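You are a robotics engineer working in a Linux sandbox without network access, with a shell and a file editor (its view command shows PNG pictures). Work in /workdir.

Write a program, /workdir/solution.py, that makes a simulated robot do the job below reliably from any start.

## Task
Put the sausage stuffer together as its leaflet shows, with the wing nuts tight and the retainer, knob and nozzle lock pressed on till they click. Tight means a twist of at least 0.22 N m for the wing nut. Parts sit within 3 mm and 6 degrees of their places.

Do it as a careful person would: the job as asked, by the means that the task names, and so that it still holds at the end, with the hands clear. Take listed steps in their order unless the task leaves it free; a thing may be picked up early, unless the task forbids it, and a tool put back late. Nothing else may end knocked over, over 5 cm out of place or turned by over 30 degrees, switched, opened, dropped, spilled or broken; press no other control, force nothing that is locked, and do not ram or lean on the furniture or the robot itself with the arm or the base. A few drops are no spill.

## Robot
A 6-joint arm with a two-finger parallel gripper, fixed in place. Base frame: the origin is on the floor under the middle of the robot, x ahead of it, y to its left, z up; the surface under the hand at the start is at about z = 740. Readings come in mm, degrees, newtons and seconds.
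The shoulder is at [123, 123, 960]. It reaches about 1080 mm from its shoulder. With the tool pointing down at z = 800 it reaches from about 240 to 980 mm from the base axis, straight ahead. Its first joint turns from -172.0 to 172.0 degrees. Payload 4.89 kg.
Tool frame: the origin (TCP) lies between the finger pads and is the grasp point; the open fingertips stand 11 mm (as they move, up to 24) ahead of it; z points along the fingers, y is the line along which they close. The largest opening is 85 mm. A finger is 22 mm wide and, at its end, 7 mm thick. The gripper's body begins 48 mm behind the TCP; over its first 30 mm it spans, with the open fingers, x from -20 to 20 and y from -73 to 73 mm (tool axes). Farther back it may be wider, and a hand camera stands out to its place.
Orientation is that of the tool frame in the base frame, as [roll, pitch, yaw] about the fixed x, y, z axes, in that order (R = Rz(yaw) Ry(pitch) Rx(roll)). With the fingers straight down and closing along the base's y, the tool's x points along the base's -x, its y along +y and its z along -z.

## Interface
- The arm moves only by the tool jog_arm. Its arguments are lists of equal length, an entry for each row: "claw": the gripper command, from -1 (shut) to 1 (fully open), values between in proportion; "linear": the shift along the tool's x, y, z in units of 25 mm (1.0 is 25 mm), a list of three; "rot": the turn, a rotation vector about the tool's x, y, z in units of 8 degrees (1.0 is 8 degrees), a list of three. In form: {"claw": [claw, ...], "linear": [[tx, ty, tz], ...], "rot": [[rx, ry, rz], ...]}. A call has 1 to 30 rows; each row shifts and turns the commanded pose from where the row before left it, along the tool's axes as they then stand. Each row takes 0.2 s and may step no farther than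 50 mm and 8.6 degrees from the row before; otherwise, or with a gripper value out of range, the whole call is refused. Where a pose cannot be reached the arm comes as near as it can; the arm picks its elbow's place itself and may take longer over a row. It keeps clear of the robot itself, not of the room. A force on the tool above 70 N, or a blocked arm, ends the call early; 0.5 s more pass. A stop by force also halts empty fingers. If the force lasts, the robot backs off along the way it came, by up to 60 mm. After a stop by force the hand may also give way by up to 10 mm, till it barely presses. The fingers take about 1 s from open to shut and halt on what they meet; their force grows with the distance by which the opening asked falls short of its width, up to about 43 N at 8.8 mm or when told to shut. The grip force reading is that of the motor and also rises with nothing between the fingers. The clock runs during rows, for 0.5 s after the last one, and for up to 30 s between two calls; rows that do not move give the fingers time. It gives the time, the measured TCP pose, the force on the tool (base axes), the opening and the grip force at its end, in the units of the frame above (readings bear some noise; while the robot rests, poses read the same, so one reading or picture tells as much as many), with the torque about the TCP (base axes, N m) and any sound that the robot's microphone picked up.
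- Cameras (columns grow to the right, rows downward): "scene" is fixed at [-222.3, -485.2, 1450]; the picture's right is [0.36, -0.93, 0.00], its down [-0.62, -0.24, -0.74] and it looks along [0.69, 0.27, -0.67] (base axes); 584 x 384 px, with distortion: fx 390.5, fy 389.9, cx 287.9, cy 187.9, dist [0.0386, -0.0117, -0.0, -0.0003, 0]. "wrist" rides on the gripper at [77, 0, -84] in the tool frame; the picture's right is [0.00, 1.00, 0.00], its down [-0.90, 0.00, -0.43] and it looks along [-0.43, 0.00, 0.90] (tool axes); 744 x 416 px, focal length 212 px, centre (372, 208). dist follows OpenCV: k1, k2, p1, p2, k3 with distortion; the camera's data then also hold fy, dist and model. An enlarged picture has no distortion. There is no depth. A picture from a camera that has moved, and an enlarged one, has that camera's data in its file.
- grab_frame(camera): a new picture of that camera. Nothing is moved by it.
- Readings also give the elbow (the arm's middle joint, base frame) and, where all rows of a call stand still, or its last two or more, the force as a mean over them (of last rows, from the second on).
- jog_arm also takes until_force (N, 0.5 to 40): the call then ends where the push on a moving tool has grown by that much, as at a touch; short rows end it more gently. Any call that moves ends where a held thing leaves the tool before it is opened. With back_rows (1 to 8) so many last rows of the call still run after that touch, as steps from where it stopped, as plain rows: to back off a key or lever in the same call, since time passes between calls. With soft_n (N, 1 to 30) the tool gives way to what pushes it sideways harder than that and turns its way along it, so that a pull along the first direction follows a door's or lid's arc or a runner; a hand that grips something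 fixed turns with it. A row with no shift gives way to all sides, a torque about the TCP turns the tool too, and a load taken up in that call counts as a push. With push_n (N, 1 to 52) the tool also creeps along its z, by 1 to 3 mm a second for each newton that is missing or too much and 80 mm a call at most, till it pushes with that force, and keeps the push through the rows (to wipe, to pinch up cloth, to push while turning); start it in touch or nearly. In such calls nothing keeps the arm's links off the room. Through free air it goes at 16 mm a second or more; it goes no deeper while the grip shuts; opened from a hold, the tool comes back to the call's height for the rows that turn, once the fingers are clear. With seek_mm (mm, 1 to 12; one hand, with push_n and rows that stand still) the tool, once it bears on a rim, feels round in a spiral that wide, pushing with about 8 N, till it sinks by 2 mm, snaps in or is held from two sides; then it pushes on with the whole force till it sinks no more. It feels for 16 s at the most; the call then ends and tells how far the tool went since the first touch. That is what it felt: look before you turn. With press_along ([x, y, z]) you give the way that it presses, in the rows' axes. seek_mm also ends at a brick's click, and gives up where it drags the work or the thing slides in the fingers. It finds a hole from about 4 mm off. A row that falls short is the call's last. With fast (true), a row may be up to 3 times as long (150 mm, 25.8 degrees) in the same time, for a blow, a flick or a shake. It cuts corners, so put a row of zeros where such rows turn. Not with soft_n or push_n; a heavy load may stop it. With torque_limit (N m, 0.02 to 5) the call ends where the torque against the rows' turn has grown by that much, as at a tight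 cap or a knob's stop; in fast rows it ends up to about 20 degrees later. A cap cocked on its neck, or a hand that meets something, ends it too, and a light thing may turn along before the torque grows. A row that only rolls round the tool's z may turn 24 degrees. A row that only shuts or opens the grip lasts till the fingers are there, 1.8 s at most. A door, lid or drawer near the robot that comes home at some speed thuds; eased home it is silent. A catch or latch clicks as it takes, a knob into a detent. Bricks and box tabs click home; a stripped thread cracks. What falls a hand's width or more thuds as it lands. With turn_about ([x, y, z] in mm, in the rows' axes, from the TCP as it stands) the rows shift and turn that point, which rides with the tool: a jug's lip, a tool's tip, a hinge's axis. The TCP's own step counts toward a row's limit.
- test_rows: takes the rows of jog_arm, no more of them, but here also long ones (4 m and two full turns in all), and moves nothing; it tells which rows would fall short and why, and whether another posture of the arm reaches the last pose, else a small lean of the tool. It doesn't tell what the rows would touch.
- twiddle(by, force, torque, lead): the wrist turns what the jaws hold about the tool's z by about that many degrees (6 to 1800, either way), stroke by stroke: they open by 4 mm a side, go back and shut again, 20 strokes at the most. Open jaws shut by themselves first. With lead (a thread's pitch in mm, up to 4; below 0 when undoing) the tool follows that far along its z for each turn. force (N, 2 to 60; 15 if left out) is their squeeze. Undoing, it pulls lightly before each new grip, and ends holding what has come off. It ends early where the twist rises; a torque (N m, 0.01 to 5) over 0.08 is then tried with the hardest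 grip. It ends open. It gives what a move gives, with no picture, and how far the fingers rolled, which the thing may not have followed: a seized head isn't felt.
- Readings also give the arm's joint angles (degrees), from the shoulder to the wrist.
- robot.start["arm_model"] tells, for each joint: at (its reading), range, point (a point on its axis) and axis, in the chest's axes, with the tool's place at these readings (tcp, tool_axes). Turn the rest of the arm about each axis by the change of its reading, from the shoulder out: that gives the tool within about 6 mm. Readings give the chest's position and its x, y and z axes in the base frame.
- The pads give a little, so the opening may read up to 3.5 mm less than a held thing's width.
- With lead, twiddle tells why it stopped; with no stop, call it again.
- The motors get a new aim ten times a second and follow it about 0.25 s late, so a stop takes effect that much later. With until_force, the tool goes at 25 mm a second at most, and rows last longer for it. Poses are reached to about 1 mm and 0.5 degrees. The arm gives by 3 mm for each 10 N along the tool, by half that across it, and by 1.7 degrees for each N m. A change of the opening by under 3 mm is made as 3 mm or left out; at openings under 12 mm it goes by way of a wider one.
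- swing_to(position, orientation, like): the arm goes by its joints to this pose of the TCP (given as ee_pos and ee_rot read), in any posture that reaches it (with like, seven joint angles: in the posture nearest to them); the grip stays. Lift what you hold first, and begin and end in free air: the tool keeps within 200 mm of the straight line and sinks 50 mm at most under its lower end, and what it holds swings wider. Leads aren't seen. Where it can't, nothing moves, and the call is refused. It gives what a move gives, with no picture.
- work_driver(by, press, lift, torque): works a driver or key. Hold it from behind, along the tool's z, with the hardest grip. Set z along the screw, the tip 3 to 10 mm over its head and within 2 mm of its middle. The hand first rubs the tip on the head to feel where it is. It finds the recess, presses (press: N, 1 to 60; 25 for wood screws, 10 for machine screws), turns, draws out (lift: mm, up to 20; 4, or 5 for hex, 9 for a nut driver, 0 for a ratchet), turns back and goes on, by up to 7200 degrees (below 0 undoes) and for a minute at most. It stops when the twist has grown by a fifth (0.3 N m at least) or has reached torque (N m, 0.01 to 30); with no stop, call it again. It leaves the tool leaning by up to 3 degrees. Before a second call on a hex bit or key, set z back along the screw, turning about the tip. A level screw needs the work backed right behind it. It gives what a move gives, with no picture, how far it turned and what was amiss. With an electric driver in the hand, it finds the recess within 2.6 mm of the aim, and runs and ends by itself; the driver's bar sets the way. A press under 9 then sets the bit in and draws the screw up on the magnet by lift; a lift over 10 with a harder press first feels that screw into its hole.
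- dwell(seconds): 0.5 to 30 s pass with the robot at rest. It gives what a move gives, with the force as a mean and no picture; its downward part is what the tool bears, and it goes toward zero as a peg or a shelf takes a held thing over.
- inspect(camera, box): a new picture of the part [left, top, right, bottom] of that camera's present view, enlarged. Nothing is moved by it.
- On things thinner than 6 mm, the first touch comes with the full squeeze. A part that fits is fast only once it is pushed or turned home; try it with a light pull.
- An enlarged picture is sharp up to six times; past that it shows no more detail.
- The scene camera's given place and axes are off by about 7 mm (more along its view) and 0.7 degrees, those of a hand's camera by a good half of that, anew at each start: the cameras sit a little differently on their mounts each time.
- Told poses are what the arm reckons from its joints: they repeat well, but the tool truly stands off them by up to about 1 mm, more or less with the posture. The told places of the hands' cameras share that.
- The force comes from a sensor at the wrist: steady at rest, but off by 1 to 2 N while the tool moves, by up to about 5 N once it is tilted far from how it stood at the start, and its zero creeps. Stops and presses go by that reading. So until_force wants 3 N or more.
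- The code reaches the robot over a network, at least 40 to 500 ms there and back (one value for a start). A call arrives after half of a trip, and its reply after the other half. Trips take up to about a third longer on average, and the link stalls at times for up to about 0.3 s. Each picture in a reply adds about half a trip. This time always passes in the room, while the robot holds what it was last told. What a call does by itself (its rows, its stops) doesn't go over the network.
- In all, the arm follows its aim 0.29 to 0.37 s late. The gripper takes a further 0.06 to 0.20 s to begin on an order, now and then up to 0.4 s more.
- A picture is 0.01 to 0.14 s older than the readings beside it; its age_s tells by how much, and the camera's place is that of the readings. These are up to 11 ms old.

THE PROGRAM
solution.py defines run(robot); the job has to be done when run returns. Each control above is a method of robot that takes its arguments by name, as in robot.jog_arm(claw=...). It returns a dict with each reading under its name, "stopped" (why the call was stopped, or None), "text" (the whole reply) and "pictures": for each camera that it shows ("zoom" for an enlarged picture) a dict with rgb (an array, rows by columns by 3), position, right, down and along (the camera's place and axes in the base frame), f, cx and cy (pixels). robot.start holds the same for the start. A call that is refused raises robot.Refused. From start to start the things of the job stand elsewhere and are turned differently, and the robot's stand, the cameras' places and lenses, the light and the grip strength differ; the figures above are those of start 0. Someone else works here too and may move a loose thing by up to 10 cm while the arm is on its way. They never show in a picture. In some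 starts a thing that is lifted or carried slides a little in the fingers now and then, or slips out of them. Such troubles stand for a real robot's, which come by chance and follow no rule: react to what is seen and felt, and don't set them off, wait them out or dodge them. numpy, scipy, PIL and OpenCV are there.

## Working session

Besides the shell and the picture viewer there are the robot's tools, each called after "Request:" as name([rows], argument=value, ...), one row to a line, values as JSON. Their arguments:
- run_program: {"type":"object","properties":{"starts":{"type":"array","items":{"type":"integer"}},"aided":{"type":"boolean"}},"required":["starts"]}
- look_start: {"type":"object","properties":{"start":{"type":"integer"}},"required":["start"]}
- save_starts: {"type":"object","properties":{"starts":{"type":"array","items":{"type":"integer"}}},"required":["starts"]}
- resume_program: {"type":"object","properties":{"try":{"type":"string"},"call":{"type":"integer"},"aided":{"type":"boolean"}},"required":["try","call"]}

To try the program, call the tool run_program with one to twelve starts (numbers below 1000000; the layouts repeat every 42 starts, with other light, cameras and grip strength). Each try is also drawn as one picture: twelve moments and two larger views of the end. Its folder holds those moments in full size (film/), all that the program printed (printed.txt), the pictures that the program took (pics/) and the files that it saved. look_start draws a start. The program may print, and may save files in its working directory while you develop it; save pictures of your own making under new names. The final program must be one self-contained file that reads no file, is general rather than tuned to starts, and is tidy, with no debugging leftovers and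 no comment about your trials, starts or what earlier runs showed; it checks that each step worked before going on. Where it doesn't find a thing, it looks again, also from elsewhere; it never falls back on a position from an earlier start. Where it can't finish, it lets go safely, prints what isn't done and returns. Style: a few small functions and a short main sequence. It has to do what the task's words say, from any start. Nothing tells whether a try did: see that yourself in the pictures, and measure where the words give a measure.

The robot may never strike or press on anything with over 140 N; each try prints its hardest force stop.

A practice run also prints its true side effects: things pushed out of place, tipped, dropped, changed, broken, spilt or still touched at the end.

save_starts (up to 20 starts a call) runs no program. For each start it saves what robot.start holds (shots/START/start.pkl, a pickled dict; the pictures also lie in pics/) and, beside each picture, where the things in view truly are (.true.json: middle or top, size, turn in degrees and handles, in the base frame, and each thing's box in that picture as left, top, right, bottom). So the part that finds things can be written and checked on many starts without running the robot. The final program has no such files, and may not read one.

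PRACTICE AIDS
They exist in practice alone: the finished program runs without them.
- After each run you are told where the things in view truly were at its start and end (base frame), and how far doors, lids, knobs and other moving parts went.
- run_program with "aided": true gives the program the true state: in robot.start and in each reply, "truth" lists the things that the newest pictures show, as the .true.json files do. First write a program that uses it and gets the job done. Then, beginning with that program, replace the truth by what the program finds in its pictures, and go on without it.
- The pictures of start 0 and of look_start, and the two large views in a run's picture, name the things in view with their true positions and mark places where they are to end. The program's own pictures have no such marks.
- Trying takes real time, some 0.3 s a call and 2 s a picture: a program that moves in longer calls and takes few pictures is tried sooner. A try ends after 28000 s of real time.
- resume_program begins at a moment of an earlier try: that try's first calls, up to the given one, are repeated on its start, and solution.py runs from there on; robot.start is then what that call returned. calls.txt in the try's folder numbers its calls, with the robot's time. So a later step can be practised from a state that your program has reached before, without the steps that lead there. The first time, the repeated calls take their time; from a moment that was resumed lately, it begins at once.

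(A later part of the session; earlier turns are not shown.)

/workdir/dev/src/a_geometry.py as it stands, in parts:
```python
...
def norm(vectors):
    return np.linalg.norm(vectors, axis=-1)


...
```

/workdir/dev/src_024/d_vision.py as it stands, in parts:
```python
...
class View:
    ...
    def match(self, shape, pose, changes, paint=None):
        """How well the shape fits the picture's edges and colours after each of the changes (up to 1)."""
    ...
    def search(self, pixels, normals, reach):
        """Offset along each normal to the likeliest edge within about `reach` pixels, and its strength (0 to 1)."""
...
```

Request:
run_program(starts=[1,2,3,4,5,6,7,8,9], aided=true)

```text
start 1: the program ran to its end; ended at 1023 s after 946 calls; force stops 0; side effects: stuffer seal on the floor; picture: runs/025_start1/film.png
truly, at the start (base frame, mm): outlet cup middle [707.0, -191.0, 774.0], turned -135.0 degrees; gasket middle [742.0, 1.0, 760.0], turned -135.0 degrees; plunger middle [887.0, -117.0, 839.0], turned -110.0 degrees; piston seal middle [682.0, -59.0, 761.0], turned -135.0 degrees; barrel middle [829.0, -235.0, 810.0], turned -24.0 degrees; cross head middle [788.0, -102.0, 756.0], turned -135.0 degrees; guide bush middle [221.0, -465.0, 760.0], turned -64.0 degrees; washer middle [328.0, -399.0, 759.0], turned -135.0 degrees; washer middle [279.0, -448.0, 759.0], turned -135.0 degrees; steel nozzle middle [264.0, -523.0, 761.0], turned -123.0 degrees; wide nozzle middle [351.0, -730.0, 792.0], turned -41.0 degrees; thin nozzle middle [397.0, -529.0, 782.0], turned 9.0 degrees; retainer disc middle [570.0, -113.0, 755.0], turned 75.0 degrees; wing nut middle [521.0, -572.0, 758.0], turned -73.0 degrees; wing nut middle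 [381.0, -595.0, 758.0], turned -58.0 degrees; palm knob middle [476.0, -511.0, 768.0], turned -177.0 degrees
truly, at the end (base frame, mm): outlet cup middle [591.0, -399.0, 779.0], turned -122.0 degrees; plunger middle [601.0, -394.0, 883.0], turned -120.0 degrees; piston seal middle [92.0, -499.0, 23.0], turned -139.0 degrees; barrel middle [829.0, -235.0, 810.0], turned -24.0 degrees; cross head middle [788.0, -102.0, 756.0], turned -135.0 degrees; guide bush middle [221.0, -465.0, 760.0], turned -64.0 degrees; washer middle [328.0, -399.0, 759.0], turned -135.0 degrees; washer middle [279.0, -448.0, 759.0], turned -135.0 degrees; steel nozzle middle [264.0, -523.0, 761.0], turned -123.0 degrees; wide nozzle middle [351.0, -730.0, 792.0], turned -41.0 degrees; thin nozzle middle [397.0, -529.0, 782.0], turned 9.0 degrees; retainer disc middle [570.0, -113.0, 755.0], turned 75.0 degrees; wing nut middle [521.0, -572.0, 758.0], turned -73.0 degrees; wing nut middle [381.0, -595.0, 758.0], turned -58.0 degrees; palm knob middle [476.0, -511.0, 768.0], turned -177.0 degrees; nozzle lock middle [243.0, -644.0, 753.0], turned 135.0 degrees

start 2: the program ran to its end; ended at 937 s after 712 calls; force stops 0; side effects: stuffer seal is still touched; stuffer foot is still touched; stuffer plunger is still touched; picture: runs/025_start2/film.png
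truly, at the start (base frame, mm): outlet cup middle [597.0, -137.0, 774.0], turned -135.0 degrees; gasket middle [631.0, 55.0, 760.0], turned -135.0 degrees; plunger middle [824.0, -101.0, 839.0], turned 52.0 degrees; piston seal middle [571.0, -6.0, 761.0], turned -135.0 degrees; barrel middle [693.0, -214.0, 810.0], turned -80.0 degrees; cross head middle [744.0, -15.0, 756.0], turned -126.0 degrees; guide bush middle [95.0, -419.0, 753.0], turned -126.0 degrees; washer middle [222.0, -363.0, 759.0], turned -135.0 degrees; washer middle [173.0, -413.0, 759.0], turned -135.0 degrees; steel nozzle middle [150.0, -521.0, 761.0], turned 77.0 degrees; wide nozzle middle [221.0, -647.0, 792.0], turned 179.0 degrees; thin nozzle middle [371.0, -479.0, 782.0], turned -78.0 degrees; retainer disc middle [513.0, -64.0, 755.0], turned -135.0 degrees; wing nut middle [225.0, -419.0, 758.0], turned -154.0 degrees; wing nut middle [281.0, -677.0, 758.0], turned 62.0 degrees; palm knob middle [324.0, -437.0, 768.0], turned -135.0 degrees
truly, at the end (base frame, mm): outlet cup middle [477.0, -364.0, 779.0], turned -119.0 degrees; gasket middle [489.0, -370.0, 789.0], turned -108.0 degrees; plunger middle [481.0, -326.0, 874.0], turned 31.0 degrees; piston seal middle [488.0, -345.0, 839.0], turned 148.0 degrees; barrel middle [692.0, -214.0, 810.0], turned -80.0 degrees; guide bush middle [95.0, -419.0, 753.0], turned -126.0 degrees; washer middle [222.0, -363.0, 759.0], turned -135.0 degrees; washer middle [173.0, -413.0, 759.0], turned -135.0 degrees; steel nozzle middle [150.0, -521.0, 761.0], turned 77.0 degrees; wide nozzle middle [221.0, -647.0, 792.0], turned 179.0 degrees; thin nozzle middle [371.0, -479.0, 782.0], turned -78.0 degrees; retainer disc middle [513.0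, -64.0, 755.0], turned -135.0 degrees; wing nut middle [225.0, -419.0, 758.0], turned -154.0 degrees; wing nut middle [281.0, -677.0, 758.0], turned 62.0 degrees; palm knob middle [324.0, -437.0, 768.0], turned -135.0 degrees; nozzle lock middle [65.0, -483.0, 758.0], turned 180.0 degrees

start 3: the program ran to its end; ended at 2123 s after 1872 calls; force stops 0; side effects: none; picture: runs/025_start3/film.png
truly, at the start (base frame, mm): outlet cup middle [811.0, -73.0, 774.0], turned -132.0 degrees; gasket middle [835.0, 120.0, 760.0], turned -132.0 degrees; plunger middle [894.0, -148.0, 839.0], turned -132.0 degrees; piston seal middle [779.0, 57.0, 761.0], turned -132.0 degrees; barrel middle [979.0, -29.0, 810.0], turned 10.0 degrees; cross head middle [887.0, 20.0, 756.0], turned -132.0 degrees; guide bush middle [455.0, -553.0, 760.0], turned -160.0 degrees; washer middle [434.0, -293.0, 759.0], turned -135.0 degrees; washer middle [385.0, -342.0, 759.0], turned -135.0 degrees; steel nozzle middle [346.0, -390.0, 761.0], turned -100.0 degrees; wide nozzle middle [415.0, -668.0, 752.0], turned 132.0 degrees; thin nozzle middle [589.0, -459.0, 782.0], turned -130.0 degrees; retainer disc middle [714.0, 24.0, 755.0], turned 5.0 degrees; wing nut middle [531.0, -315.0, 748.0], turned 158.0 degrees; wing nut middle [241.0, -435.0, 750.0], turned 143.0 degrees; palm knob middle [544.0, -402.0, 768.0], turned -135.0 degrees
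truly, at the end (base frame, mm): outlet cup middle [723.0, -274.0, 779.0], turned -154.0 degrees; gasket middle [728.0, -286.0, 789.0], turned -136.0 degrees; plunger middle [644.0, -241.0, 780.0], turned -134.0 degrees; piston seal middle [635.0, -239.0, 772.0], turned 100.0 degrees; barrel middle [979.0, -29.0, 810.0], turned 10.0 degrees; cross head middle [887.0, 20.0, 756.0], turned -132.0 degrees; guide bush middle [455.0, -553.0, 760.0], turned -160.0 degrees; steel nozzle middle [346.0, -390.0, 761.0], turned -100.0 degrees; wide nozzle middle [415.0, -668.0, 752.0], turned 132.0 degrees; thin nozzle middle [589.0, -459.0, 782.0], turned -130.0 degrees; retainer disc middle [715.0, 24.0, 755.0], turned 5.0 degrees; wing nut middle [531.0, -315.0, 748.0], turned 158.0 degrees; wing nut middle [241.0, -435.0, 750.0], turned 143.0 degrees; palm knob middle [544.0, -402.0, 768.0], turned -135.0 degrees; nozzle lock middle [351.0, -531.0, 755.0], turned -66.0 degrees; barrel board middle [864.0, -20.0, 753.0], turned -132.0 degrees

start 4: the program ran to its end; ended at 1485 s after 1280 calls; force stops 1, the hardest at 76 N; side effects: none; picture: runs/025_start4/film.png
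truly, at the start (base frame, mm): outlet cup middle [707.0, -120.0, 774.0], turned -135.0 degrees; gasket middle [742.0, 71.0, 760.0], turned -135.0 degrees; plunger middle [786.0, -199.0, 839.0], turned -135.0 degrees; piston seal middle [682.0, 11.0, 761.0], turned -135.0 degrees; barrel middle [908.0, -74.0, 810.0], turned -137.0 degrees; cross head middle [824.0, -93.0, 756.0], turned 134.0 degrees; guide bush middle [363.0, -578.0, 760.0], turned -73.0 degrees; washer middle [322.0, -313.0, 759.0], turned -134.0 degrees; washer middle [273.0, -363.0, 759.0], turned -134.0 degrees; steel nozzle middle [169.0, -450.0, 760.0], turned -35.0 degrees; wide nozzle middle [298.0, -675.0, 752.0], turned -58.0 degrees; thin nozzle middle [395.0, -384.0, 782.0], turned -57.0 degrees; retainer disc middle [594.0, 7.0, 752.0], turned 152.0 degrees; wing nut middle [424.0, -451.0, 758.0], turned 108.0 degrees; wing nut middle [232.0, -553.0, 748.0], turned -159.0 degrees; palm knob middle [507.0, -462.0, 768.0], turned 81.0 degrees
truly, at the end (base frame, mm): outlet cup middle [585.0, -328.0, 779.0], turned -123.0 degrees; plunger middle [599.0, -319.0, 882.0], turned 162.0 degrees; piston seal middle [598.0, -306.0, 957.0], turned -38.0 degrees; barrel middle [908.0, -74.0, 810.0], turned -137.0 degrees; cross head middle [824.0, -93.0, 756.0], turned 134.0 degrees; guide bush middle [363.0, -578.0, 760.0], turned -73.0 degrees; steel nozzle middle [171.0, -451.0, 760.0], turned -35.0 degrees; wide nozzle middle [298.0, -675.0, 752.0], turned -58.0 degrees; thin nozzle middle [395.0, -384.0, 782.0], turned -57.0 degrees; retainer disc middle [594.0, 7.0, 752.0], turned 152.0 degrees; wing nut middle [424.0, -454.0, 758.0], turned 108.0 degrees; wing nut middle [231.0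, -553.0, 748.0], turned -159.0 degrees; palm knob middle [507.0, -462.0, 768.0], turned 81.0 degrees; nozzle lock middle [350.0, -501.0, 758.0], turned 126.0 degrees; barrel board middle [763.0, -70.0, 753.0], turned -135.0 degrees

start 5: the program ran to its end; ended at 2733 s after 1759 calls; force stops 0; side effects: none; picture: runs/025_start5/film.png
truly, at the start (base frame, mm): outlet cup middle [857.0, -162.0, 774.0], turned -137.0 degrees; gasket middle [899.0, 28.0, 760.0], turned -137.0 degrees; plunger middle [910.0, -224.0, 839.0], turned 46.0 degrees; piston seal middle [837.0, -29.0, 761.0], turned -137.0 degrees; barrel middle [999.0, -138.0, 810.0], turned -77.0 degrees; cross head middle [978.0, -17.0, 756.0], turned 51.0 degrees; guide bush middle [585.0, -637.0, 760.0], turned 169.0 degrees; washer middle [469.0, -399.0, 759.0], turned -135.0 degrees; washer middle [420.0, -448.0, 759.0], turned -135.0 degrees; steel nozzle middle [274.0, -602.0, 752.0], turned -167.0 degrees; wide nozzle middle [512.0, -672.0, 792.0], turned -113.0 degrees; thin nozzle middle [388.0, -707.0, 750.0], turned -52.0 degrees; retainer disc middle [742.0, -68.0, 755.0], turned -74.0 degrees; wing nut middle [652.0, -564.0, 758.0], turned 65.0 degrees; wing nut middle [389.0, -485.0, 758.0], turned 159.0 degrees; palm knob middle [508.0, -450.0, 768.0], turned -13.0 degrees
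truly, at the end (base frame, mm): outlet cup middle [724.0, -371.0, 779.0], turned -135.0 degrees; plunger middle [735.0, -381.0, 881.0], turned 50.0 degrees; barrel middle [735.0, -381.0, 852.0], turned -137.0 degrees; cross head middle [735.0, -382.0, 918.0], turned 45.0 degrees; guide bush middle [735.0, -382.0, 925.0], turned 175.0 degrees; washer middle [779.0, -338.0, 926.0], turned -100.0 degrees; washer middle [691.0, -425.0, 926.0], turned -129.0 degrees; steel nozzle middle [672.0, -318.0, 771.0], turned -141.0 degrees; thin nozzle middle [625.0, -388.0, 787.0], turned 51.0 degrees; wing nut middle [691.0, -425.0, 938.0], turned 93.0 degrees; wing nut middle [779.0, -338.0, 938.0], turned -147.0 degrees; palm knob middle [735.0, -381.0, 975.0], turned -13.0 degrees; nozzle lock middle [702.0, -349.0, 795.0], turned -136.0 degrees; stuffer base middle [717.0, -364.0, 841.0], turned -135.0 degrees; nozzle board middle [494.0, -551.0, 753.0], turned -135.0 degrees; stuffer leaflet middle [908.0, -523.0, 873.0], turned -136.0 degrees

start 6: the program ran to its end; ended at 1961 s after 1695 calls; force stops 0; side effects: none; picture: runs/025_start6/film.png
truly, at the start (base frame, mm): outlet cup middle [623.0, -175.0, 774.0], turned -137.0 degrees; gasket middle [664.0, 15.0, 760.0], turned -137.0 degrees; plunger middle [739.0, -230.0, 839.0], turned 36.0 degrees; piston seal middle [602.0, -43.0, 761.0], turned -137.0 degrees; barrel middle [814.0, -89.0, 810.0], turned -161.0 degrees; cross head middle [706.0, -89.0, 756.0], turned -137.0 degrees; guide bush middle [271.0, -720.0, 760.0], turned -60.0 degrees; washer middle [259.0, -382.0, 759.0], turned -138.0 degrees; washer middle [207.0, -429.0, 759.0], turned -138.0 degrees; steel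 nozzle middle [141.0, -583.0, 758.0], turned -65.0 degrees; wide nozzle middle [324.0, -617.0, 792.0], turned -36.0 degrees; thin nozzle middle [434.0, -552.0, 782.0], turned 43.0 degrees; retainer disc middle [731.0, -151.0, 755.0], turned -39.0 degrees; wing nut middle [346.0, -426.0, 758.0], turned -13.0 degrees; wing nut middle [265.0, -581.0, 758.0], turned -39.0 degrees; palm knob middle [395.0, -487.0, 768.0], turned 45.0 degrees
truly, at the end (base frame, mm): outlet cup middle [534.0, -375.0, 779.0], turned -145.0 degrees; plunger middle [544.0, -387.0, 881.0], turned 47.0 degrees; piston seal middle [474.0, -392.0, 758.0], turned 92.0 degrees; barrel middle [814.0, -89.0, 810.0], turned -161.0 degrees; cross head middle [707.0, -89.0, 756.0], turned -137.0 degrees; guide bush middle [271.0, -720.0, 760.0], turned -60.0 degrees; washer middle [259.0, -382.0, 759.0], turned -138.0 degrees; washer middle [207.0, -429.0, 759.0], turned -138.0 degrees; steel nozzle middle [141.0, -583.0, 758.0], turned -65.0 degrees; wide nozzle middle [324.0, -617.0, 792.0], turned -36.0 degrees; thin nozzle middle [434.0, -552.0, 782.0], turned 43.0 degrees; retainer disc middle [731.0, -151.0, 755.0], turned -39.0 degrees; wing nut middle [346.0, -426.0, 758.0], turned -13.0 degrees; wing nut middle [265.0, -581.0, 758.0], turned -39.0 degrees; palm knob middle [395.0, -487.0, 768.0], turned 45.0 degrees; nozzle lock middle [248.0, -669.0, 758.0], turned -61.0 degrees

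start 7: the program ran to its end; ended at 1191 s after 991 calls; force stops 0; side effects: none; picture: runs/025_start7/film.png
truly, at the start (base frame, mm): outlet cup middle [860.0, -99.0, 774.0], turned -133.0 degrees; gasket middle [889.0, 93.0, 760.0], turned -133.0 degrees; plunger middle [942.0, -176.0, 839.0], turned -133.0 degrees; piston seal middle [831.0, 31.0, 761.0], turned -133.0 degrees; barrel middle [989.0, -83.0, 810.0], turned 67.0 degrees; cross head middle [938.0, -8.0, 756.0], turned -133.0 degrees; guide bush middle [580.0, -568.0, 760.0], turned -131.0 degrees; washer middle [469.0, -328.0, 759.0], turned -135.0 degrees; washer middle [420.0, -378.0, 759.0], turned -135.0 degrees; steel nozzle middle [345.0, -525.0, 756.0], turned -26.0 degrees; wide nozzle middle [361.0, -393.0, 792.0], turned 11.0 degrees; thin nozzle middle [610.0, -490.0, 782.0], turned 20.0 degrees; retainer disc middle [775.0, -28.0, 755.0], turned -133.0 degrees; wing nut middle [279.0, -456.0, 750.0], turned 131.0 degrees; wing nut middle [435.0, -448.0, 758.0], turned 48.0 degrees; palm knob middle [508.0, -369.0, 768.0], turned 111.0 degrees
truly, at the end (base frame, mm): outlet cup middle [753.0, -307.0, 779.0], turned -148.0 degrees; plunger middle [750.0, -318.0, 883.0], turned -73.0 degrees; piston seal middle [852.0, 23.0, 759.0], turned -168.0 degrees; barrel middle [989.0, -83.0, 810.0], turned 67.0 degrees; cross head middle [938.0, -8.0, 756.0], turned -133.0 degrees; guide bush middle [580.0, -568.0, 760.0], turned -131.0 degrees; washer middle [469.0, -328.0, 759.0], turned -135.0 degrees; washer middle [420.0, -378.0, 759.0], turned -135.0 degrees; wide nozzle middle [361.0, -393.0, 792.0], turned 11.0 degrees; thin nozzle middle [610.0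, -490.0, 782.0], turned 20.0 degrees; retainer disc middle [775.0, -28.0, 755.0], turned -133.0 degrees; palm knob middle [508.0, -369.0, 768.0], turned 111.0 degrees; nozzle lock middle [544.0, -515.0, 758.0], turned 124.0 degrees; barrel board middle [915.0, -48.0, 753.0], turned -133.0 degrees

start 8: the program ran to its end; ended at 693 s after 788 calls; force stops 0; side effects: none; picture: runs/025_start8/film.png
truly, at the start (base frame, mm): outlet cup middle [711.0, -254.0, 774.0], turned -132.0 degrees; gasket middle [736.0, -61.0, 760.0], turned -132.0 degrees; plunger middle [885.0, -164.0, 839.0], turned 64.0 degrees; piston seal middle [679.0, -124.0, 761.0], turned -132.0 degrees; barrel middle [868.0, -271.0, 810.0], turned -39.0 degrees; cross head middle [787.0, -161.0, 756.0], turned -132.0 degrees; guide bush middle [387.0, -656.0, 760.0], turned -158.0 degrees; washer middle [328.0, -470.0, 759.0], turned -135.0 degrees; washer middle [279.0, -519.0, 759.0], turned -135.0 degrees; steel nozzle middle [354.0, -788.0, 761.0], turned 63.0 degrees; wide nozzle middle [184.0, -583.0, 792.0], turned 107.0 degrees; thin nozzle middle [477.0, -687.0, 782.0], turned 102.0 degrees; retainer disc middle [560.0, -202.0, 753.0], turned -123.0 degrees; wing nut middle [428.0, -493.0, 748.0], turned 131.0 degrees; wing nut middle [331.0, -640.0, 758.0], turned -9.0 degrees; palm knob middle [381.0, -558.0, 768.0], turned -136.0 degrees
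truly, at the end (base frame, mm): outlet cup middle [583.0, -442.0, 779.0], turned -135.0 degrees; gasket middle [593.0, -451.0, 789.0], turned -128.0 degrees; plunger middle [885.0, -164.0, 839.0], turned 64.0 degrees; piston seal middle [679.0, -124.0, 761.0], turned -132.0 degrees; barrel middle [868.0, -271.0, 810.0], turned -39.0 degrees; cross head middle [787.0, -161.0, 756.0], turned -132.0 degrees; guide bush middle [387.0, -656.0, 760.0], turned -158.0 degrees; washer middle [328.0, -470.0, 759.0], turned -135.0 degrees; washer middle [279.0, -519.0, 759.0], turned -135.0 degrees; steel nozzle middle [354.0, -788.0, 761.0], turned 63.0 degrees; wide nozzle middle [184.0, -583.0, 792.0], turned 107.0 degrees; thin nozzle middle [477.0, -687.0, 782.0], turned 102.0 degrees; retainer disc middle [560.0, -202.0, 753.0], turned -123.0 degrees; wing nut middle [428.0, -493.0, 748.0], turned 131.0 degrees; wing nut middle [331.0, -640.0, 758.0], turned -9.0 degrees; palm knob middle [381.0, -558.0, 768.0], turned -136.0 degrees

start 9: the program ran to its end; ended at 1073 s after 1091 calls; force stops 0; side effects: none; picture: runs/025_start9/film.png
truly, at the start (base frame, mm): outlet cup middle [934.0, -46.0, 774.0], turned 154.0 degrees; gasket middle [755.0, 88.0, 760.0], turned -135.0 degrees; plunger middle [798.0, -183.0, 839.0], turned -135.0 degrees; piston seal middle [695.0, 29.0, 761.0], turned -135.0 degrees; barrel middle [819.0, -94.0, 810.0], turned 133.0 degrees; cross head middle [801.0, -14.0, 756.0], turned -135.0 degrees; guide bush middle [332.0, -700.0, 750.0], turned 23.0 degrees; washer middle [328.0, -328.0, 759.0], turned -135.0 degrees; washer middle [279.0, -378.0, 759.0], turned -135.0 degrees; steel nozzle middle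 [223.0, -522.0, 758.0], turned 171.0 degrees; wide nozzle middle [276.0, -581.0, 792.0], turned 175.0 degrees; thin nozzle middle [508.0, -522.0, 782.0], turned -130.0 degrees; retainer disc middle [725.0, -112.0, 755.0], turned 136.0 degrees; wing nut middle [392.0, -350.0, 758.0], turned 32.0 degrees; wing nut middle [411.0, -536.0, 758.0], turned 38.0 degrees; palm knob middle [424.0, -423.0, 768.0], turned 147.0 degrees
truly, at the end (base frame, mm): outlet cup middle [583.0, -301.0, 779.0], turned -135.0 degrees; gasket middle [593.0, -310.0, 789.0], turned -129.0 degrees; plunger middle [798.0, -183.0, 839.0], turned -135.0 degrees; piston seal middle [695.0, 29.0, 761.0], turned -135.0 degrees; barrel middle [819.0, -94.0, 810.0], turned 133.0 degrees; cross head middle [801.0, -14.0, 756.0], turned -135.0 degrees; guide bush middle [332.0, -700.0, 750.0], turned 23.0 degrees; washer middle [328.0, -328.0, 759.0], turned -135.0 degrees; washer middle [279.0, -378.0, 759.0], turned -135.0 degrees; steel nozzle middle [223.0, -522.0, 758.0], turned 171.0 degrees; wide nozzle middle [276.0, -581.0, 792.0], turned 175.0 degrees; thin nozzle middle [508.0, -522.0, 782.0], turned -130.0 degrees; retainer disc middle [725.0, -112.0, 755.0], turned 136.0 degrees; wing nut middle [392.0, -350.0, 758.0], turned 32.0 degrees; wing nut middle [411.0, -536.0, 758.0], turned 38.0 degrees; palm knob middle [424.0, -423.0, 768.0], turned 147.0 degrees
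```

```bash
cd /workdir/runs; grep -v '^ *$' 025_start1/printed.txt | cut -c1-175 | head -90
```

```text
== 0 outlet cup 0.0 cpu 1
  #0 locate outlet cup 0.78 moved [-0.2  0.2  0.2] tilt 0.1 at [-215.   -39.8   -5. ] TRUE-est [-0.  -0.8  0.3] tilt 0/0
  plan True 1.4 w 58.6 tilt 0 origin in tool [ 0.    0.   31.12]
  at pick 12.0 [ 0.58 -0.67  0.82] [-0.4, 0.6, 3.0] 58.4 41.1
  #1 watch [0.74 0.7 ] slid 0.5 [-0.   0.3  0.   0.1 -0.9 -0. ] gap 58.4 40.3 TRUE-est [-0.  -0.4  0.5] tilt 0/0
  #2 watch [0.78 0.72] slid 0.2 [ 0.1  0.1 -0.   0.4 -0.1  0. ] gap 58.4 40.7 TRUE-est [ 0.3 -0.6  0.6] tilt 0/0
  #3 watch [0.87 0.81] slid 0.4 [ 0.5  0.  -0.6 -0.1  0.7  0. ] gap 58.4 40.6 TRUE-est [-0.4 -0.1  0.1] tilt 0/0
  lower 82.3 off [0.08 0.02] [-0.4, 0.5, -2.4] False None
  lower 24.3 off [ 0.53 -0.59] [-0.4, 0.2, -2.6] False None
  lower 4.5 off [ 0.58 -0.38] [-0.1, 0.3, -2.4] True None
  #4 watch [0.79 0.71] slid 0.3 [0.1 0.  0.  0.5 0.3 0. ] gap 58.4 40.7 TRUE-est [-0.3  0.3  0.4] tilt 0/0
  lower 5.2 off [0.78 0.12] [-0.7, -0.5, -1.8] True None
  lower 5.0 off [ 0.68 -1.08] [-0.2, -0.1, -2.6] True None
  lower -0.2 off [-0.22 -0.68] [-0.1, 0.0, -2.2] True None
  #5 locate outlet cup 0.80 moved [ 0.   0.3 -0.3] tilt 0.2 at [ 0.5  0.2 -0.3] TRUE-est [-0.2 -1.   0.5] tilt 0/0
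  result [ 0.54  0.18 -0.29] 0.6 0.2
== 1 gasket 97.3 cpu 7
  #6 locate gasket 0.84 moved [ 0.3  0.3 -0.3] tilt 0.9 at [-375.  -164.9    2.3] TRUE-est [ 0.1 -0.3  0.3] tilt 0/1
  plan True 6.5 w 52 tilt 0 origin in tool [ 0.   0.  21.7]
  at pick 1.2 [-0.15  0.41 -3.15] [-1.1, -0.1, 2.7] 40.0 2.9
  #7 watch [0.87 0.82] slid 1.3 [-3.8  0.5  5.7  0.2 -3.8  0. ] gap 40.0 3.2 TRUE-est [-0.  -0.6  0.1] tilt 0/0
  #8 watch [0.83 0.78] slid 0.1 [-0.4 -0.   0.5 -0.  -0.3 -0. ] gap 40.0 2.6 TRUE-est [ 0.3 -0.5  0.5] tilt 0/0
  #9 watch [0.84 0.8 ] slid 0.2 [-0.6 -0.   0.8 -0.9 -0.4 -0.1] gap 40.0 2.9 TRUE-est [ 0.2 -0.2  0.8] tilt 0/0
  lower 5.1 off [0.53 0.44] [-0.3, -0.5, 1.2] True None
  #10 watch [0.85 0.81] slid 0.2 [-0.6 -0.   0.7 -0.6 -0.3 -0. ] gap 40.0 2.5 TRUE-est [ 0.2 -0.2  0.6] tilt 0/0
  lower 5.1 off [1.03 0.04] [-0.3, -0.3, 0.9] True None
  lower 4.7 off [ 0.53 -0.69] [-0.2, -0.4, 0.8] True None
  lower 5.0 off [-0.87 -1.29] [-0.2, 0.0, 0.8] True None
  lower 5.2 off [-1.37 -0.06] [-0.1, -0.3, 1.0] True None
  lower 4.9 off [-1.27  0.74] [-0.2, -0.4, 0.9] True None
  lower 5.1 off [0.93 0.94] [-0.5, -0.2, 0.7] True None
  #11 watch [0.88 0.83] slid 0.2 [-0.6  0.   0.7 -0.7 -0.3 -0. ] gap 40.0 3.1 TRUE-est [-0.1 -0.   0.5] tilt 0/0
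  lower 5.0 off [ 2.33 -0.46] [-0.7, -0.2, 1.2] True None
  lower 4.6 off [ 1.03 -0.89] [-0.5, -0.1, 0.8] True None
  lower 5.0 off [ 0.73 -1.89] [-0.2, -0.4, 0.6] True None
  lower 4.9 off [-0.27 -1.59] [-0.3, -0.4, 0.3] True None
  lower 5.0 off [-1.27 -1.06] [-0.2, -0.1, 0.7] True None
  lower 5.0 off [-2.17 -0.16] [-0.5, -0.5, 0.7] True None
  #12 watch [0.86 0.81] slid 0.2 [-0.5 -0.   0.6 -0.6 -0.2 -0. ] gap 40.0 2.5 TRUE-est [-0.  -0.   0.4] tilt 0/0
  lower 5.2 off [-2.07  0.94] [-0.5, -0.4, 0.5] True None
  lower 5.2 off [-0.57  1.44] [-0.3, -0.5, 0.8] True None
  lower 5.1 off [0.43 2.14] [-0.4, -0.2, 0.8] True None
  lower 4.9 off [1.53 1.34] [0.0, -0.4, 0.2] True None
Trying again: the gasket does not go in.
  #13 locate gasket 0.85 moved [-0.   0.4 -0.2] tilt 0.9 at [-375.2 -167.1    2.3] TRUE-est [-0.4  0.   0.4] tilt 0/1
  plan True 6.5 w 52 tilt 0 origin in tool [ 0.   0.  21.7]
  at pick 1.2 [-0.38 -0.17 -4.21] [-0.7, -0.5, 0.0] 42.8 1.9
  #14 watch [0.85 0.79] slid 0.7 [ 0.2  0.3  0.2 -0.8  0.5 -0. ] gap 42.8 1.1 TRUE-est [-0.3 -0.6  0.1] tilt 0/0
  #15 watch [0.82 0.75] slid 0.2 [-0.3  0.   0.3  0.4 -0.2  0. ] gap 42.8 1.5 TRUE-est [-0.1 -0.6  0.4] tilt 0/0
  #16 watch [0.85 0.82] slid 0.2 [-0.6 -0.   0.7 -0.2 -0.3  0. ] gap 42.8 2.2 TRUE-est [ 0.2 -0.1  0.8] tilt 0/0
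  lower 5.9 off [ 0.23 -0.36] [-0.6, -0.4, 0.6] True None
  #17 watch [0.85 0.8 ] slid 0.4 [-0.5 -0.   0.6  0.5 -0.2  0. ] gap 42.8 1.6 TRUE-est [-0.3 -0.8  0.5] tilt 0/0
  lower 5.9 off [1.03 0.31] [-0.8, -0.1, 0.7] True None
  lower 5.9 off [ 0.53 -0.49] [-0.7, 0.0, 0.4] True None
  lower 5.7 off [-0.57 -0.66] [-1.2, -0.3, -0.7] True None
  lower 5.8 off [-0.57 -0.73] [-0.9, 0.1, 0.4] True None
  lower 5.9 off [-0.24  0.97] [-0.8, -0.2, 0.2] True None
  lower 5.8 off [0.86 0.67] [-1.0, -0.5, 0.6] True None
  #18 watch [0.38 0.63] slid 16.0 [ 6.3 -0.7  9.9  1.4 14.  -0.2] gap 42.0 0.0 TRUE-est [ -0.8  -2.  -23.5] tilt 0/0
  lower -1.5 off [0.88 0.55] [-1.9, 1.5, 0.1] False None
  #19 locate gasket 0.88 moved [-1.1 -1.2 -1.1] tilt 0.2 at [ 1.2  0.5 30.9] TRUE-est [-0.  -0.2  0.8] tilt 0/0
  result [ 0.63  0.31 -1.06] 1.3 0.2
== 2 plunger 361.1 cpu 15
  #20 locate plunger 0.82 moved [-0.4 -0.   0.3] tilt 0.0 at [-393.7   20.9   -5. ] TRUE-est [ 0.5 -0.3  0.3] tilt 0/0
  plan True 0.6 w 12 tilt 0 origin in tool [  0.     0.   165.16]
  at pick 140.7 [0.31 0.04 0.22] [-1.1, 0.0, -0.1] 11.6 35.0
  #21 watch [0.84 0.74] slid 1.0 [-0.6  1.   0.8  0.1  0.2 -0. ] gap 11.6 34.4 TRUE-est [0.3 0.6 0.6] tilt 0/0
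  #22 watch [0.87 0.76] slid 0.1 [-0.2 -0.   0.2  0.   0.  -0. ] gap 11.6 35.0 TRUE-est [ 0.  -0.2  0.7] tilt 0/0
  #23 watch [0.84 0.69] slid 0.3 [ 0.4 -0.1 -0.7  0.1 -0.2  0. ] gap 11.6 33.8 TRUE-est [-0.7  0.   0.8] tilt 1/0
  lower 12.7 off [-0.21 -0.32] [-1.0, 0.2, -0.7] False None
  lower 0.0 off [-0.28 -0.04] [-1.0, 0.0, 2.9] False None
  #24 locate plunger 0.81 moved [-0.1 -0.  -0.1] tilt 0.1 at [ 0.5 -0.3 36.9] TRUE-est [ 0.1 -0.2  0.3] tilt 0/0
  result [-0.04 -0.4  -0.05] 0.5 0.1
== 3 piston seal 423.8 cpu 19
  #25 locate piston seal 0.88 moved [0.  0.2 0.1] tilt 0.6 at [-289.9 -164.9    2.7] TRUE-est [ 0.4 -0.1  0.4] tilt 0/1
  plan True 8.9 w 46 tilt 48 origin in tool [11.46 -0.   22.62]
  at pick 1.6 [-0.46  0.04 -4.02] [-4.8, 2.5, 1.9] 35.2 4.4
  #26 watch [0.9  0.71] slid 1.3 [-3.   0.6  3.2  0.4  0.1 -0.5] gap 35.2 4.1 TRUE-est [ 0.3 -0.   0.5] tilt 1/0
  #27 watch [0.86 0.8 ] slid 0.2 [ 0.8  0.  -1.  -0.   0.1  0. ] gap 35.2 3.5 TRUE-est [ 0.7 -0.2  0.8] tilt 1/0
  #28 watch [0.91 0.86] slid 0.4 [ 0.8  0.1 -0.9 -0.   0.3  0. ] gap 35.2 3.8 TRUE-est [-0.1 -0.1  0.4] tilt 1/0
  lower 127.3 off [-0.32 -0.24] [-3.1, 0.5, 0.7] False None
  lower 69.5 off [-0.62  0.76] [-3.1, 0.7, 0.9] False None
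  lower 12.0 off [-0.12  0.06] [-3.3, 0.4, 1.1] False None
  lower 4.0 off [-0.81  0.48] [-3.2, 0.2, 2.4] True None
  #29 watch [0.84 0.78] slid 0.7 [ 0.4 -0.3 -0.7  0.3  0.9 -0.3] gap 45.6 40.9 TRUE-est [0.  0.2 1.3] tilt 1/1
  lower 4.2 off [0.8  0.19] [-3.5, 0.4, 2.5] True None
  lower 3.9 off [ 0.1  -0.71] [-3.5, -0.1, 1.8] True None
  lower 3.9 off [ 0.08 -0.84] [-4.0, -0.2, 2.2] True None
  lower 3.9 off [-1.12 -0.44] [-3.6, 0.0, 1.7] True None
  lower 4.1 off [-0.06  0.78] [-3.6, 0.2, 2.4] True None
```

```bash
cd /workdir/dev; cat > sm.py <<'EOF'
# summary of runs: sm.py 025 [starts...]  (-v: also results)
import sys,glob,re
import numpy as np
args=[a for a in sys.argv[2:] if a[0]!='-']
for d in sorted(glob.glob(f'/workdir/runs/{sys.argv[1]}_start*'),key=lambda d:int(d.split('start')[1])):
    if args and d.split('start')[1] not in args: continue
    print('#####',d.split('/')[-1]);cur='';pecks=0;line=''
    L=open(d+'/printed.txt').read().splitlines()
    for l in L:
        if l.startswith('=='):
            w=l.split();line+=f"{'('+str(pecks)+')' if pecks>1 else ''} {w[1]}@{float(w[-3]):.0f}";cur=l;pecks=0;continue
        show=False
        if l.startswith('  lower') and 'True' in l: pecks+=1
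        if l.startswith(('Trying','ALL','  !!','Not ','Traceback')) or re.match(r'\S*(Error|Trouble|Refused|Lost)',l): show=True
        m=re.search(r'slid ([\d.]+)',l);t=re.search(r'TRUE-est \[(.*?)\]',l)
        if t and np.linalg.norm(np.array(t.group(1).split(),float))>2.2: show=True
        if m and float(m.group(1))>(2.5 if prev.startswith('  at pick') else 1): show=True
        r=re.match(r'  result \[.*\] (\S+) (\S+)',l)
        if r and (float(r.group(1))>1.6 or float(r.group(2))>2): show=True
        if show:
            if cur: print(cur[:30]);cur=''
            print(re.sub(r' +',' ',l)[:170])
        prev=l
    print(line)
EOF
python sm.py 025 5 8 9 | head -120
```

```text
##### 025_start5
== 1 gasket 93.1 cpu 6
 #9 watch [0.68 0.81] slid 3.3 [-3.9 0.2 9.6 0.9 -3.8 0. ] gap 39.6 2.4 TRUE-est [-0.6 -0.1 -4.7] tilt 1/0
== 2 plunger 160.7 cpu 11
Trying again: the plunger slipped out of the fingers.
== 3 piston seal 325.9 cpu 69
 #23 watch [0.84 0.82] slid 1.1 [-1. 0.4 0.3 -0. 1.5 0. ] gap 45.6 31.5 TRUE-est [-0.7 0.1 0.6] tilt 2/0
Trying again: the piston seal does not go in.
 #31 watch [0.87 0.81] slid 1.2 [-0.6 0.2 -0.1 0.5 1.5 -0.5] gap 45.6 30.7 TRUE-est [-0.5 0.4 0.5] tilt 2/0
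Trying again: the piston seal does not go in.
Trying again: the piston seal does not go in.
 result [ 0.43 0.16 -0.28] 0.4 3.8
== 10 wing nut 1485.4 cpu 123
 !! MOVED washer [ 691. -425. 926.] [ 778. -338. 926.] tilt 0 t 1500.7 hand [ 630. -621. 835.]
 !! MOVED washer [ 778. -338. 926.] [ 691. -425. 926.] tilt 0 t 1500.7 hand [ 630. -621. 835.]
 !! MOVED washer [ 691. -425. 926.] [ 778. -338. 926.] tilt 0 t 1504.3 hand [ 680. -511. 946.]
 !! MOVED washer [ 778. -338. 926.] [ 691. -425. 926.] tilt 0 t 1504.3 hand [ 680. -511. 946.]
 !! MOVED washer [ 691. -425. 926.] [ 778. -338. 926.] tilt 0 t 1507.6 hand [ 655. -567. 818.]
 !! MOVED washer [ 778. -338. 926.] [ 691. -425. 926.] tilt 0 t 1507.6 hand [ 655. -567. 818.]
 !! MOVED washer [ 691. -425. 926.] [ 778. -338. 926.] tilt 0 t 1521.4 hand [ 650. -567. 806.]
 !! MOVED washer [ 778. -338. 926.] [ 691. -425. 926.] tilt 0 t 1521.4 hand [ 650. -567. 806.]
 !! MOVED washer [ 691. -425. 926.] [ 778. -338. 926.] tilt 0 t 1535.3 hand [ 651. -567. 774.]
 !! MOVED washer [ 778. -338. 926.] [ 691. -425. 926.] tilt 0 t 1535.3 hand [ 651. -567. 774.]
 !! MOVED washer [ 691. -425. 926.] [ 778. -338. 926.] tilt 0 t 1539.7 hand [ 651. -566. 791.]
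 !! MOVED washer [ 778. -338. 926.] [ 691. -425. 926.] tilt 0 t 1539.7 hand [ 651. -566. 791.]
 !! MOVED washer [ 691. -425. 926.] [ 778. -338. 926.] tilt 0 t 1549.9 hand [ 647. -561. 791.]
 !! MOVED washer [ 778. -338. 926.] [ 691. -425. 926.] tilt 0 t 1549.9 hand [ 647. -561. 791.]
 !! MOVED washer [ 691. -425. 926.] [ 778. -338. 926.] tilt 0 t 1576.9 hand [ 700. -526. 951.]
 !! MOVED washer [ 778. -338. 926.] [ 691. -425. 926.] tilt 0 t 1576.9 hand [ 700. -526. 951.]
 !! MOVED washer [ 691. -425. 926.] [ 778. -338. 926.] tilt 0 t 1579.8 hand [ 643. -546. 916.]
 !! MOVED washer [ 778. -338. 926.] [ 691. -425. 926.] tilt 0 t 1579.8 hand [ 643. -546. 916.]
 !! MOVED washer [ 691. -425. 926.] [ 778. -338. 926.] tilt 0 t 1584.0 hand [ 643. -547. 904.]
 !! MOVED washer [ 778. -338. 926.] [ 691. -425. 926.] tilt 0 t 1584.0 hand [ 643. -547. 904.]
 !! MOVED washer [ 691. -425. 926.] [ 778. -338. 926.] tilt 0 t 1601.4 hand [ 643. -548. 775.]
 !! MOVED washer [ 778. -338. 926.] [ 691. -425. 926.] tilt 0 t 1601.4 hand [ 643. -548. 775.]
 #83 watch [0.84 0.78] slid 1.3 [-5. -0.2 6.3 -0.7 -4.8 0.7] gap 38.0 30.7 TRUE-est [-0.5 -0.2 -1.9] tilt 90/97
 !! MOVED washer [ 691. -425. 926.] [ 778. -338. 926.] tilt 0 t 1605.7 hand [ 643. -548. 789.]
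 !! MOVED washer [ 778. -338. 926.] [ 691. -425. 926.] tilt 0 t 1605.7 hand [ 643. -548. 789.]
 #84 watch [0.86 0.8 ] slid 0.8 [-1.3 0.4 2.1 -0.9 1.2 0.8] gap 38.0 30.6 TRUE-est [-0. -0.3 -2.5] tilt 90/97
 !! MOVED washer [ 691. -425. 926.] [ 778. -338. 926.] tilt 0 t 1612.7 hand [ 630. -566. 789.]
 !! MOVED washer [ 778. -338. 926.] [ 691. -425. 926.] tilt 0 t 1612.7 hand [ 630. -566. 789.]
 !! MOVED washer [ 691. -425. 926.] [ 778. -338. 926.] tilt 0 t 1629.2 hand [ 698. -531. 850.]
 !! MOVED washer [ 778. -338. 926.] [ 691. -425. 926.] tilt 0 t 1629.2 hand [ 698. -531. 850.]
 !! MOVED washer [ 691. -425. 926.] [ 778. -338. 926.] tilt 0 t 1632.5 hand [ 595. -592. 826.]
 !! MOVED washer [ 778. -338. 926.] [ 691. -425. 926.] tilt 0 t 1632.5 hand [ 595. -592. 826.]
 !! MOVED washer [ 691. -425. 926.] [ 778. -338. 926.] tilt 0 t 1635.5 hand [ 646. -562. 827.]
 !! MOVED washer [ 778. -338. 926.] [ 691. -425. 926.] tilt 0 t 1635.5 hand [ 646. -562. 827.]
 !! MOVED washer [ 691. -425. 926.] [ 778. -338. 926.] tilt 0 t 1639.0 hand [ 649. -560. 786.]
 !! MOVED washer [ 778. -338. 926.] [ 691. -425. 926.] tilt 0 t 1639.0 hand [ 649. -560. 786.]
 !! MOVED washer [ 691. -425. 926.] [ 778. -338. 926.] tilt 0 t 1649.4 hand [ 649. -561. 787.]
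 !! MOVED washer [ 778. -338. 926.] [ 691. -425. 926.] tilt 0 t 1649.4 hand [ 649. -561. 787.]
 !! MOVED washer [ 691. -425. 926.] [ 778. -338. 926.] tilt 0 t 1653.7 hand [ 649. -560. 802.]
 !! MOVED washer [ 778. -338. 926.] [ 691. -425. 926.] tilt 0 t 1653.7 hand [ 649. -560. 802.]
 !! MOVED washer [ 691. -425. 926.] [ 778. -338. 926.] tilt 0 t 1657.9 hand [ 690. -425. 992.]
 !! MOVED washer [ 778. -338. 926.] [ 691. -425. 926.] tilt 0 t 1657.9 hand [ 690. -425. 992.]
 !! MOVED washer [ 691. -425. 926.] [ 778. -338. 926.] tilt 0 t 1848.9 hand [ 751. -424. 996.]
 !! MOVED washer [ 778. -338. 926.] [ 691. -425. 926.] tilt 0 t 1848.9 hand [ 751. -424. 996.]
 !! MOVED washer [ 691. -425. 926.] [ 778. -338. 926.] tilt 0 t 1852.3 hand [ 631. -426. 997.]
 !! MOVED washer [ 778. -338. 926.] [ 691. -425. 926.] tilt 0 t 1852.3 hand [ 631. -426. 997.]
 !! MOVED washer [ 691. -425. 926.] [ 778. -338. 926.] tilt 0 t 1855.3 hand [ 690. -425. 996.]
 !! MOVED washer [ 778. -338. 926.] [ 691. -425. 926.] tilt 0 t 1855.3 hand [ 690. -425. 996.]
== 11 wing nut 1855.3 cpu 137
 !! MOVED washer [ 691. -425. 926.] [ 778. -338. 926.] tilt 0 t 1869.5 hand [ 338. -452. 814.]
 !! MOVED washer [ 778. -338. 926.] [ 691. -425. 926.] tilt 0 t 1869.5 hand [ 338. -452. 814.]
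 !! MOVED washer [ 691. -425. 926.] [ 778. -338. 926.] tilt 0 t 1872.9 hand [ 451. -492. 813.]
 !! MOVED washer [ 778. -338. 926.] [ 691. -425. 926.] tilt 0 t 1872.9 hand [ 451. -492. 813.]
 !! MOVED washer [ 691. -425. 926.] [ 778. -338. 926.] tilt 0 t 1875.8 hand [ 395. -472. 814.]
 !! MOVED washer [ 778. -338. 926.] [ 691. -425. 926.] tilt 0 t 1875.8 hand [ 395. -472. 814.]
 !! MOVED washer [ 691. -425. 926.] [ 778. -338. 926.] tilt 0 t 1883.4 hand [ 390. -483. 790.]
 !! MOVED washer [ 778. -338. 926.] [ 691. -425. 926.] tilt 0 t 1883.4 hand [ 390. -483. 790.]
 !! MOVED washer [ 691. -425. 926.] [ 778. -338. 926.] tilt 0 t 1897.4 hand [ 390. -483. 777.]
 !! MOVED washer [ 778. -338. 926.] [ 691. -425. 926.] tilt 0 t 1897.4 hand [ 390. -483. 777.]
 !! MOVED washer [ 691. -425. 926.] [ 778. -338. 926.] tilt 0 t 1901.7 hand [ 390. -483. 796.]
 !! MOVED washer [ 778. -338. 926.] [ 691. -425. 926.] tilt 0 t 1901.7 hand [ 390. -483. 796.]
 !! MOVED washer [ 691. -425. 926.] [ 778. -338. 926.] tilt 0 t 1907.2 hand [ 432. -523. 796.]
 !! MOVED washer [ 778. -338. 926.] [ 691. -425. 926.] tilt 0 t 1907.2 hand [ 432. -523. 796.]
 !! MOVED washer [ 691. -425. 926.] [ 778. -338. 926.] tilt 0 t 1935.5 hand [ 396. -577. 812.]
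 !! MOVED washer [ 778. -338. 926.] [ 691. -425. 926.] tilt 0 t 1935.5 hand [ 396. -577. 812.]
 !! MOVED washer [ 691. -425. 926.] [ 778. -338. 926.] tilt 0 t 1938.7 hand [ 437. -465. 813.]
 !! MOVED washer [ 778. -338. 926.] [ 691. -425. 926.] tilt 0 t 1938.7 hand [ 437. -465. 813.]
 !! MOVED washer [ 691. -425. 926.] [ 778. -338. 926.] tilt 0 t 1941.6 hand [ 416. -520. 812.]
 !! MOVED washer [ 778. -338. 926.] [ 691. -425. 926.] tilt 0 t 1941.6 hand [ 416. -520. 812.]
 !! MOVED washer [ 691. -425. 926.] [ 778. -338. 926.] tilt 0 t 1945.6 hand [ 418. -521. 784.]
 !! MOVED washer [ 778. -338. 926.] [ 691. -425. 926.] tilt 0 t 1945.6 hand [ 418. -521. 784.]
 !! MOVED washer [ 691. -425. 926.] [ 778. -338. 926.] tilt 0 t 1961.2 hand [ 418. -522. 770.]
 !! MOVED washer [ 778. -338. 926.] [ 691. -425. 926.] tilt 0 t 1961.2 hand [ 418. -522. 770.]
 !! MOVED washer [ 691. -425. 926.] [ 778. -338. 926.] tilt 0 t 1965.5 hand [ 418. -522. 785.]
 !! MOVED washer [ 778. -338. 926.] [ 691. -425. 926.] tilt 0 t 1965.5 hand [ 418. -522. 785.]
 !! MOVED washer [ 691. -425. 926.] [ 778. -338. 926.] tilt 0 t 1971.8 hand [ 446. -529. 792.]
 !! MOVED washer [ 778. -338. 926.] [ 691. -425. 926.] tilt 0 t 1971.8 hand [ 446. -529. 792.]
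 #98 watch [0.85 0.88] slid 1.2 [ 2.7 -0.4 -3.2 -0.5 0.7 0.2] gap 38.0 29.6 TRUE-est [-0.7 0.1 -0.2] tilt 1/0
 !! MOVED washer [ 691. -425. 926.] [ 778. -338. 926.] tilt 0 t 1974.8 hand [ 442. -529. 790.]
 !! MOVED washer [ 778. -338. 926.] [ 691. -425. 926.] tilt 0 t 1974.8 hand [ 442. -529. 790.]
 #99 watch [0.92 0.85] slid 0.2 [ 0.2 0. -0.3 -0.6 2.3 0.2] gap 38.0 29.7 TRUE-est [-4.4 0.7 -2.2] tilt 1/0
 !! MOVED washer [ 691. -425. 926.] [ 778. -338. 926.] tilt 0 t 1983.1 hand [ 442. -531. 781.]
 !! MOVED washer [ 778. -338. 926.] [ 691. -425. 926.] tilt 0 t 1983.1 hand [ 442. -531. 781.]
 #100 watch [0.93 0.81] slid 0.2 [-0.1 -0. 0. -1.1 1.8 0.4] gap 38.0 29.1 TRUE-est [-4.2 1. -1.7] tilt 1/0
 !! MOVED washer [ 691. -425. 926.] [ 778. -338. 926.] tilt 0 t 2026.4 hand [ 442. -529. 781.]
 !! MOVED washer [ 778. -338. 926.] [ 691. -425. 926.] tilt 0 t 2026.4 hand [ 442. -529. 781.]
 #101 watch [0.94 0.8 ] slid 0.2 [-0. -0. -0.1 -0.6 2. 0.2] gap 38.0 29.3 TRUE-est [-4.3 0.5 -1.6] tilt 1/0
 !! MOVED washer [ 691. -425. 926.] [ 778. -338. 926.] tilt 0 t 2064.4 hand [ 440. -530. 781.]
 !! MOVED washer [ 778. -338. 926.] [ 691. -425. 926.] tilt 0 t 2064.4 hand [ 440. -530. 781.]
 #102 watch [0.93 0.8 ] slid 0.2 [-0. -0.1 -0.1 -0.5 2. 0.2] gap 38.0 29.5 TRUE-est [-4.1 0.6 -1.7] tilt 0/0
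 !! MOVED washer [ 691. -425. 926.] [ 778. -338. 926.] tilt 0 t 2109.0 hand [ 488. -555. 832.]
 !! MOVED washer [ 778. -338. 926.] [ 691. -425. 926.] tilt 0 t 2109.0 hand [ 488. -555. 832.]
 !! MOVED washer [ 691. -425. 926.] [ 778. -338. 926.] tilt 0 t 2112.2 hand [ 384. -496. 832.]
 !! MOVED washer [ 778. -338. 926.] [ 691. -425. 926.] tilt 0 t 2112.2 hand [ 384. -496. 832.]
 !! MOVED washer [ 691. -425. 926.] [ 778. -338. 926.] tilt 0 t 2115.1 hand [ 435. -525. 832.]
 !! MOVED washer [ 778. -338. 926.] [ 691. -425. 926.] tilt 0 t 2115.1 hand [ 435. -525. 832.]
 !! MOVED washer [ 691. -425. 926.] [ 778. -338. 926.] tilt 0 t 2118.8 hand [ 432. -525. 786.]
 !! MOVED washer [ 778. -338. 926.] [ 691. -425. 926.] tilt 0 t 2118.8 hand [ 432. -525. 786.]
 !! MOVED washer [ 691. -425. 926.] [ 778. -338. 926.] tilt 0 t 2127.8 hand [ 432. -525. 786.]
 !! MOVED washer [ 778. -338. 926.] [ 691. -425. 926.] tilt 0 t 2127.8 hand [ 432. -525. 786.]
 !! MOVED washer [ 691. -425. 926.] [ 778. -338. 926.] tilt 0 t 2132.1 hand [ 432. -525. 801.]
 !! MOVED washer [ 778. -338. 926.] [ 691. -425. 926.] tilt 0 t 2132.1 hand [ 432. -525. 801.]
 !! MOVED washer [ 691. -425. 926.] [ 778. -338. 926.] tilt 0 t 2137.9 hand [ 779. -338. 990.]
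 !! MOVED washer [ 778. -338. 926.] [ 691. -425. 926.] tilt 0 t 2137.9 hand [ 779. -338. 990.]
 !! MOVED washer [ 691. -425. 926.] [ 779. -338. 926.] tilt 0 t 2324.9 hand [ 748. -287. 996.]
 !! MOVED washer [ 779. -338. 926.] [ 691. -425. 926.] tilt 0 t 2324.9 hand [ 748. -287. 996.]
 !! MOVED washer [ 691. -425. 926.] [ 779. -338. 926.] tilt 0 t 2328.5 hand [ 809. -389. 996.]Traceback (most recent call last):
  File "/workdir/dev/sm.py", line 22, in <module>
    print(re.sub(r' +',' ',l)[:170])
    ~~~~~^^^^^^^^^^^^^^^^^^^^^^^^^^^
BrokenPipeError: [Errno 32] Broken pipe
```

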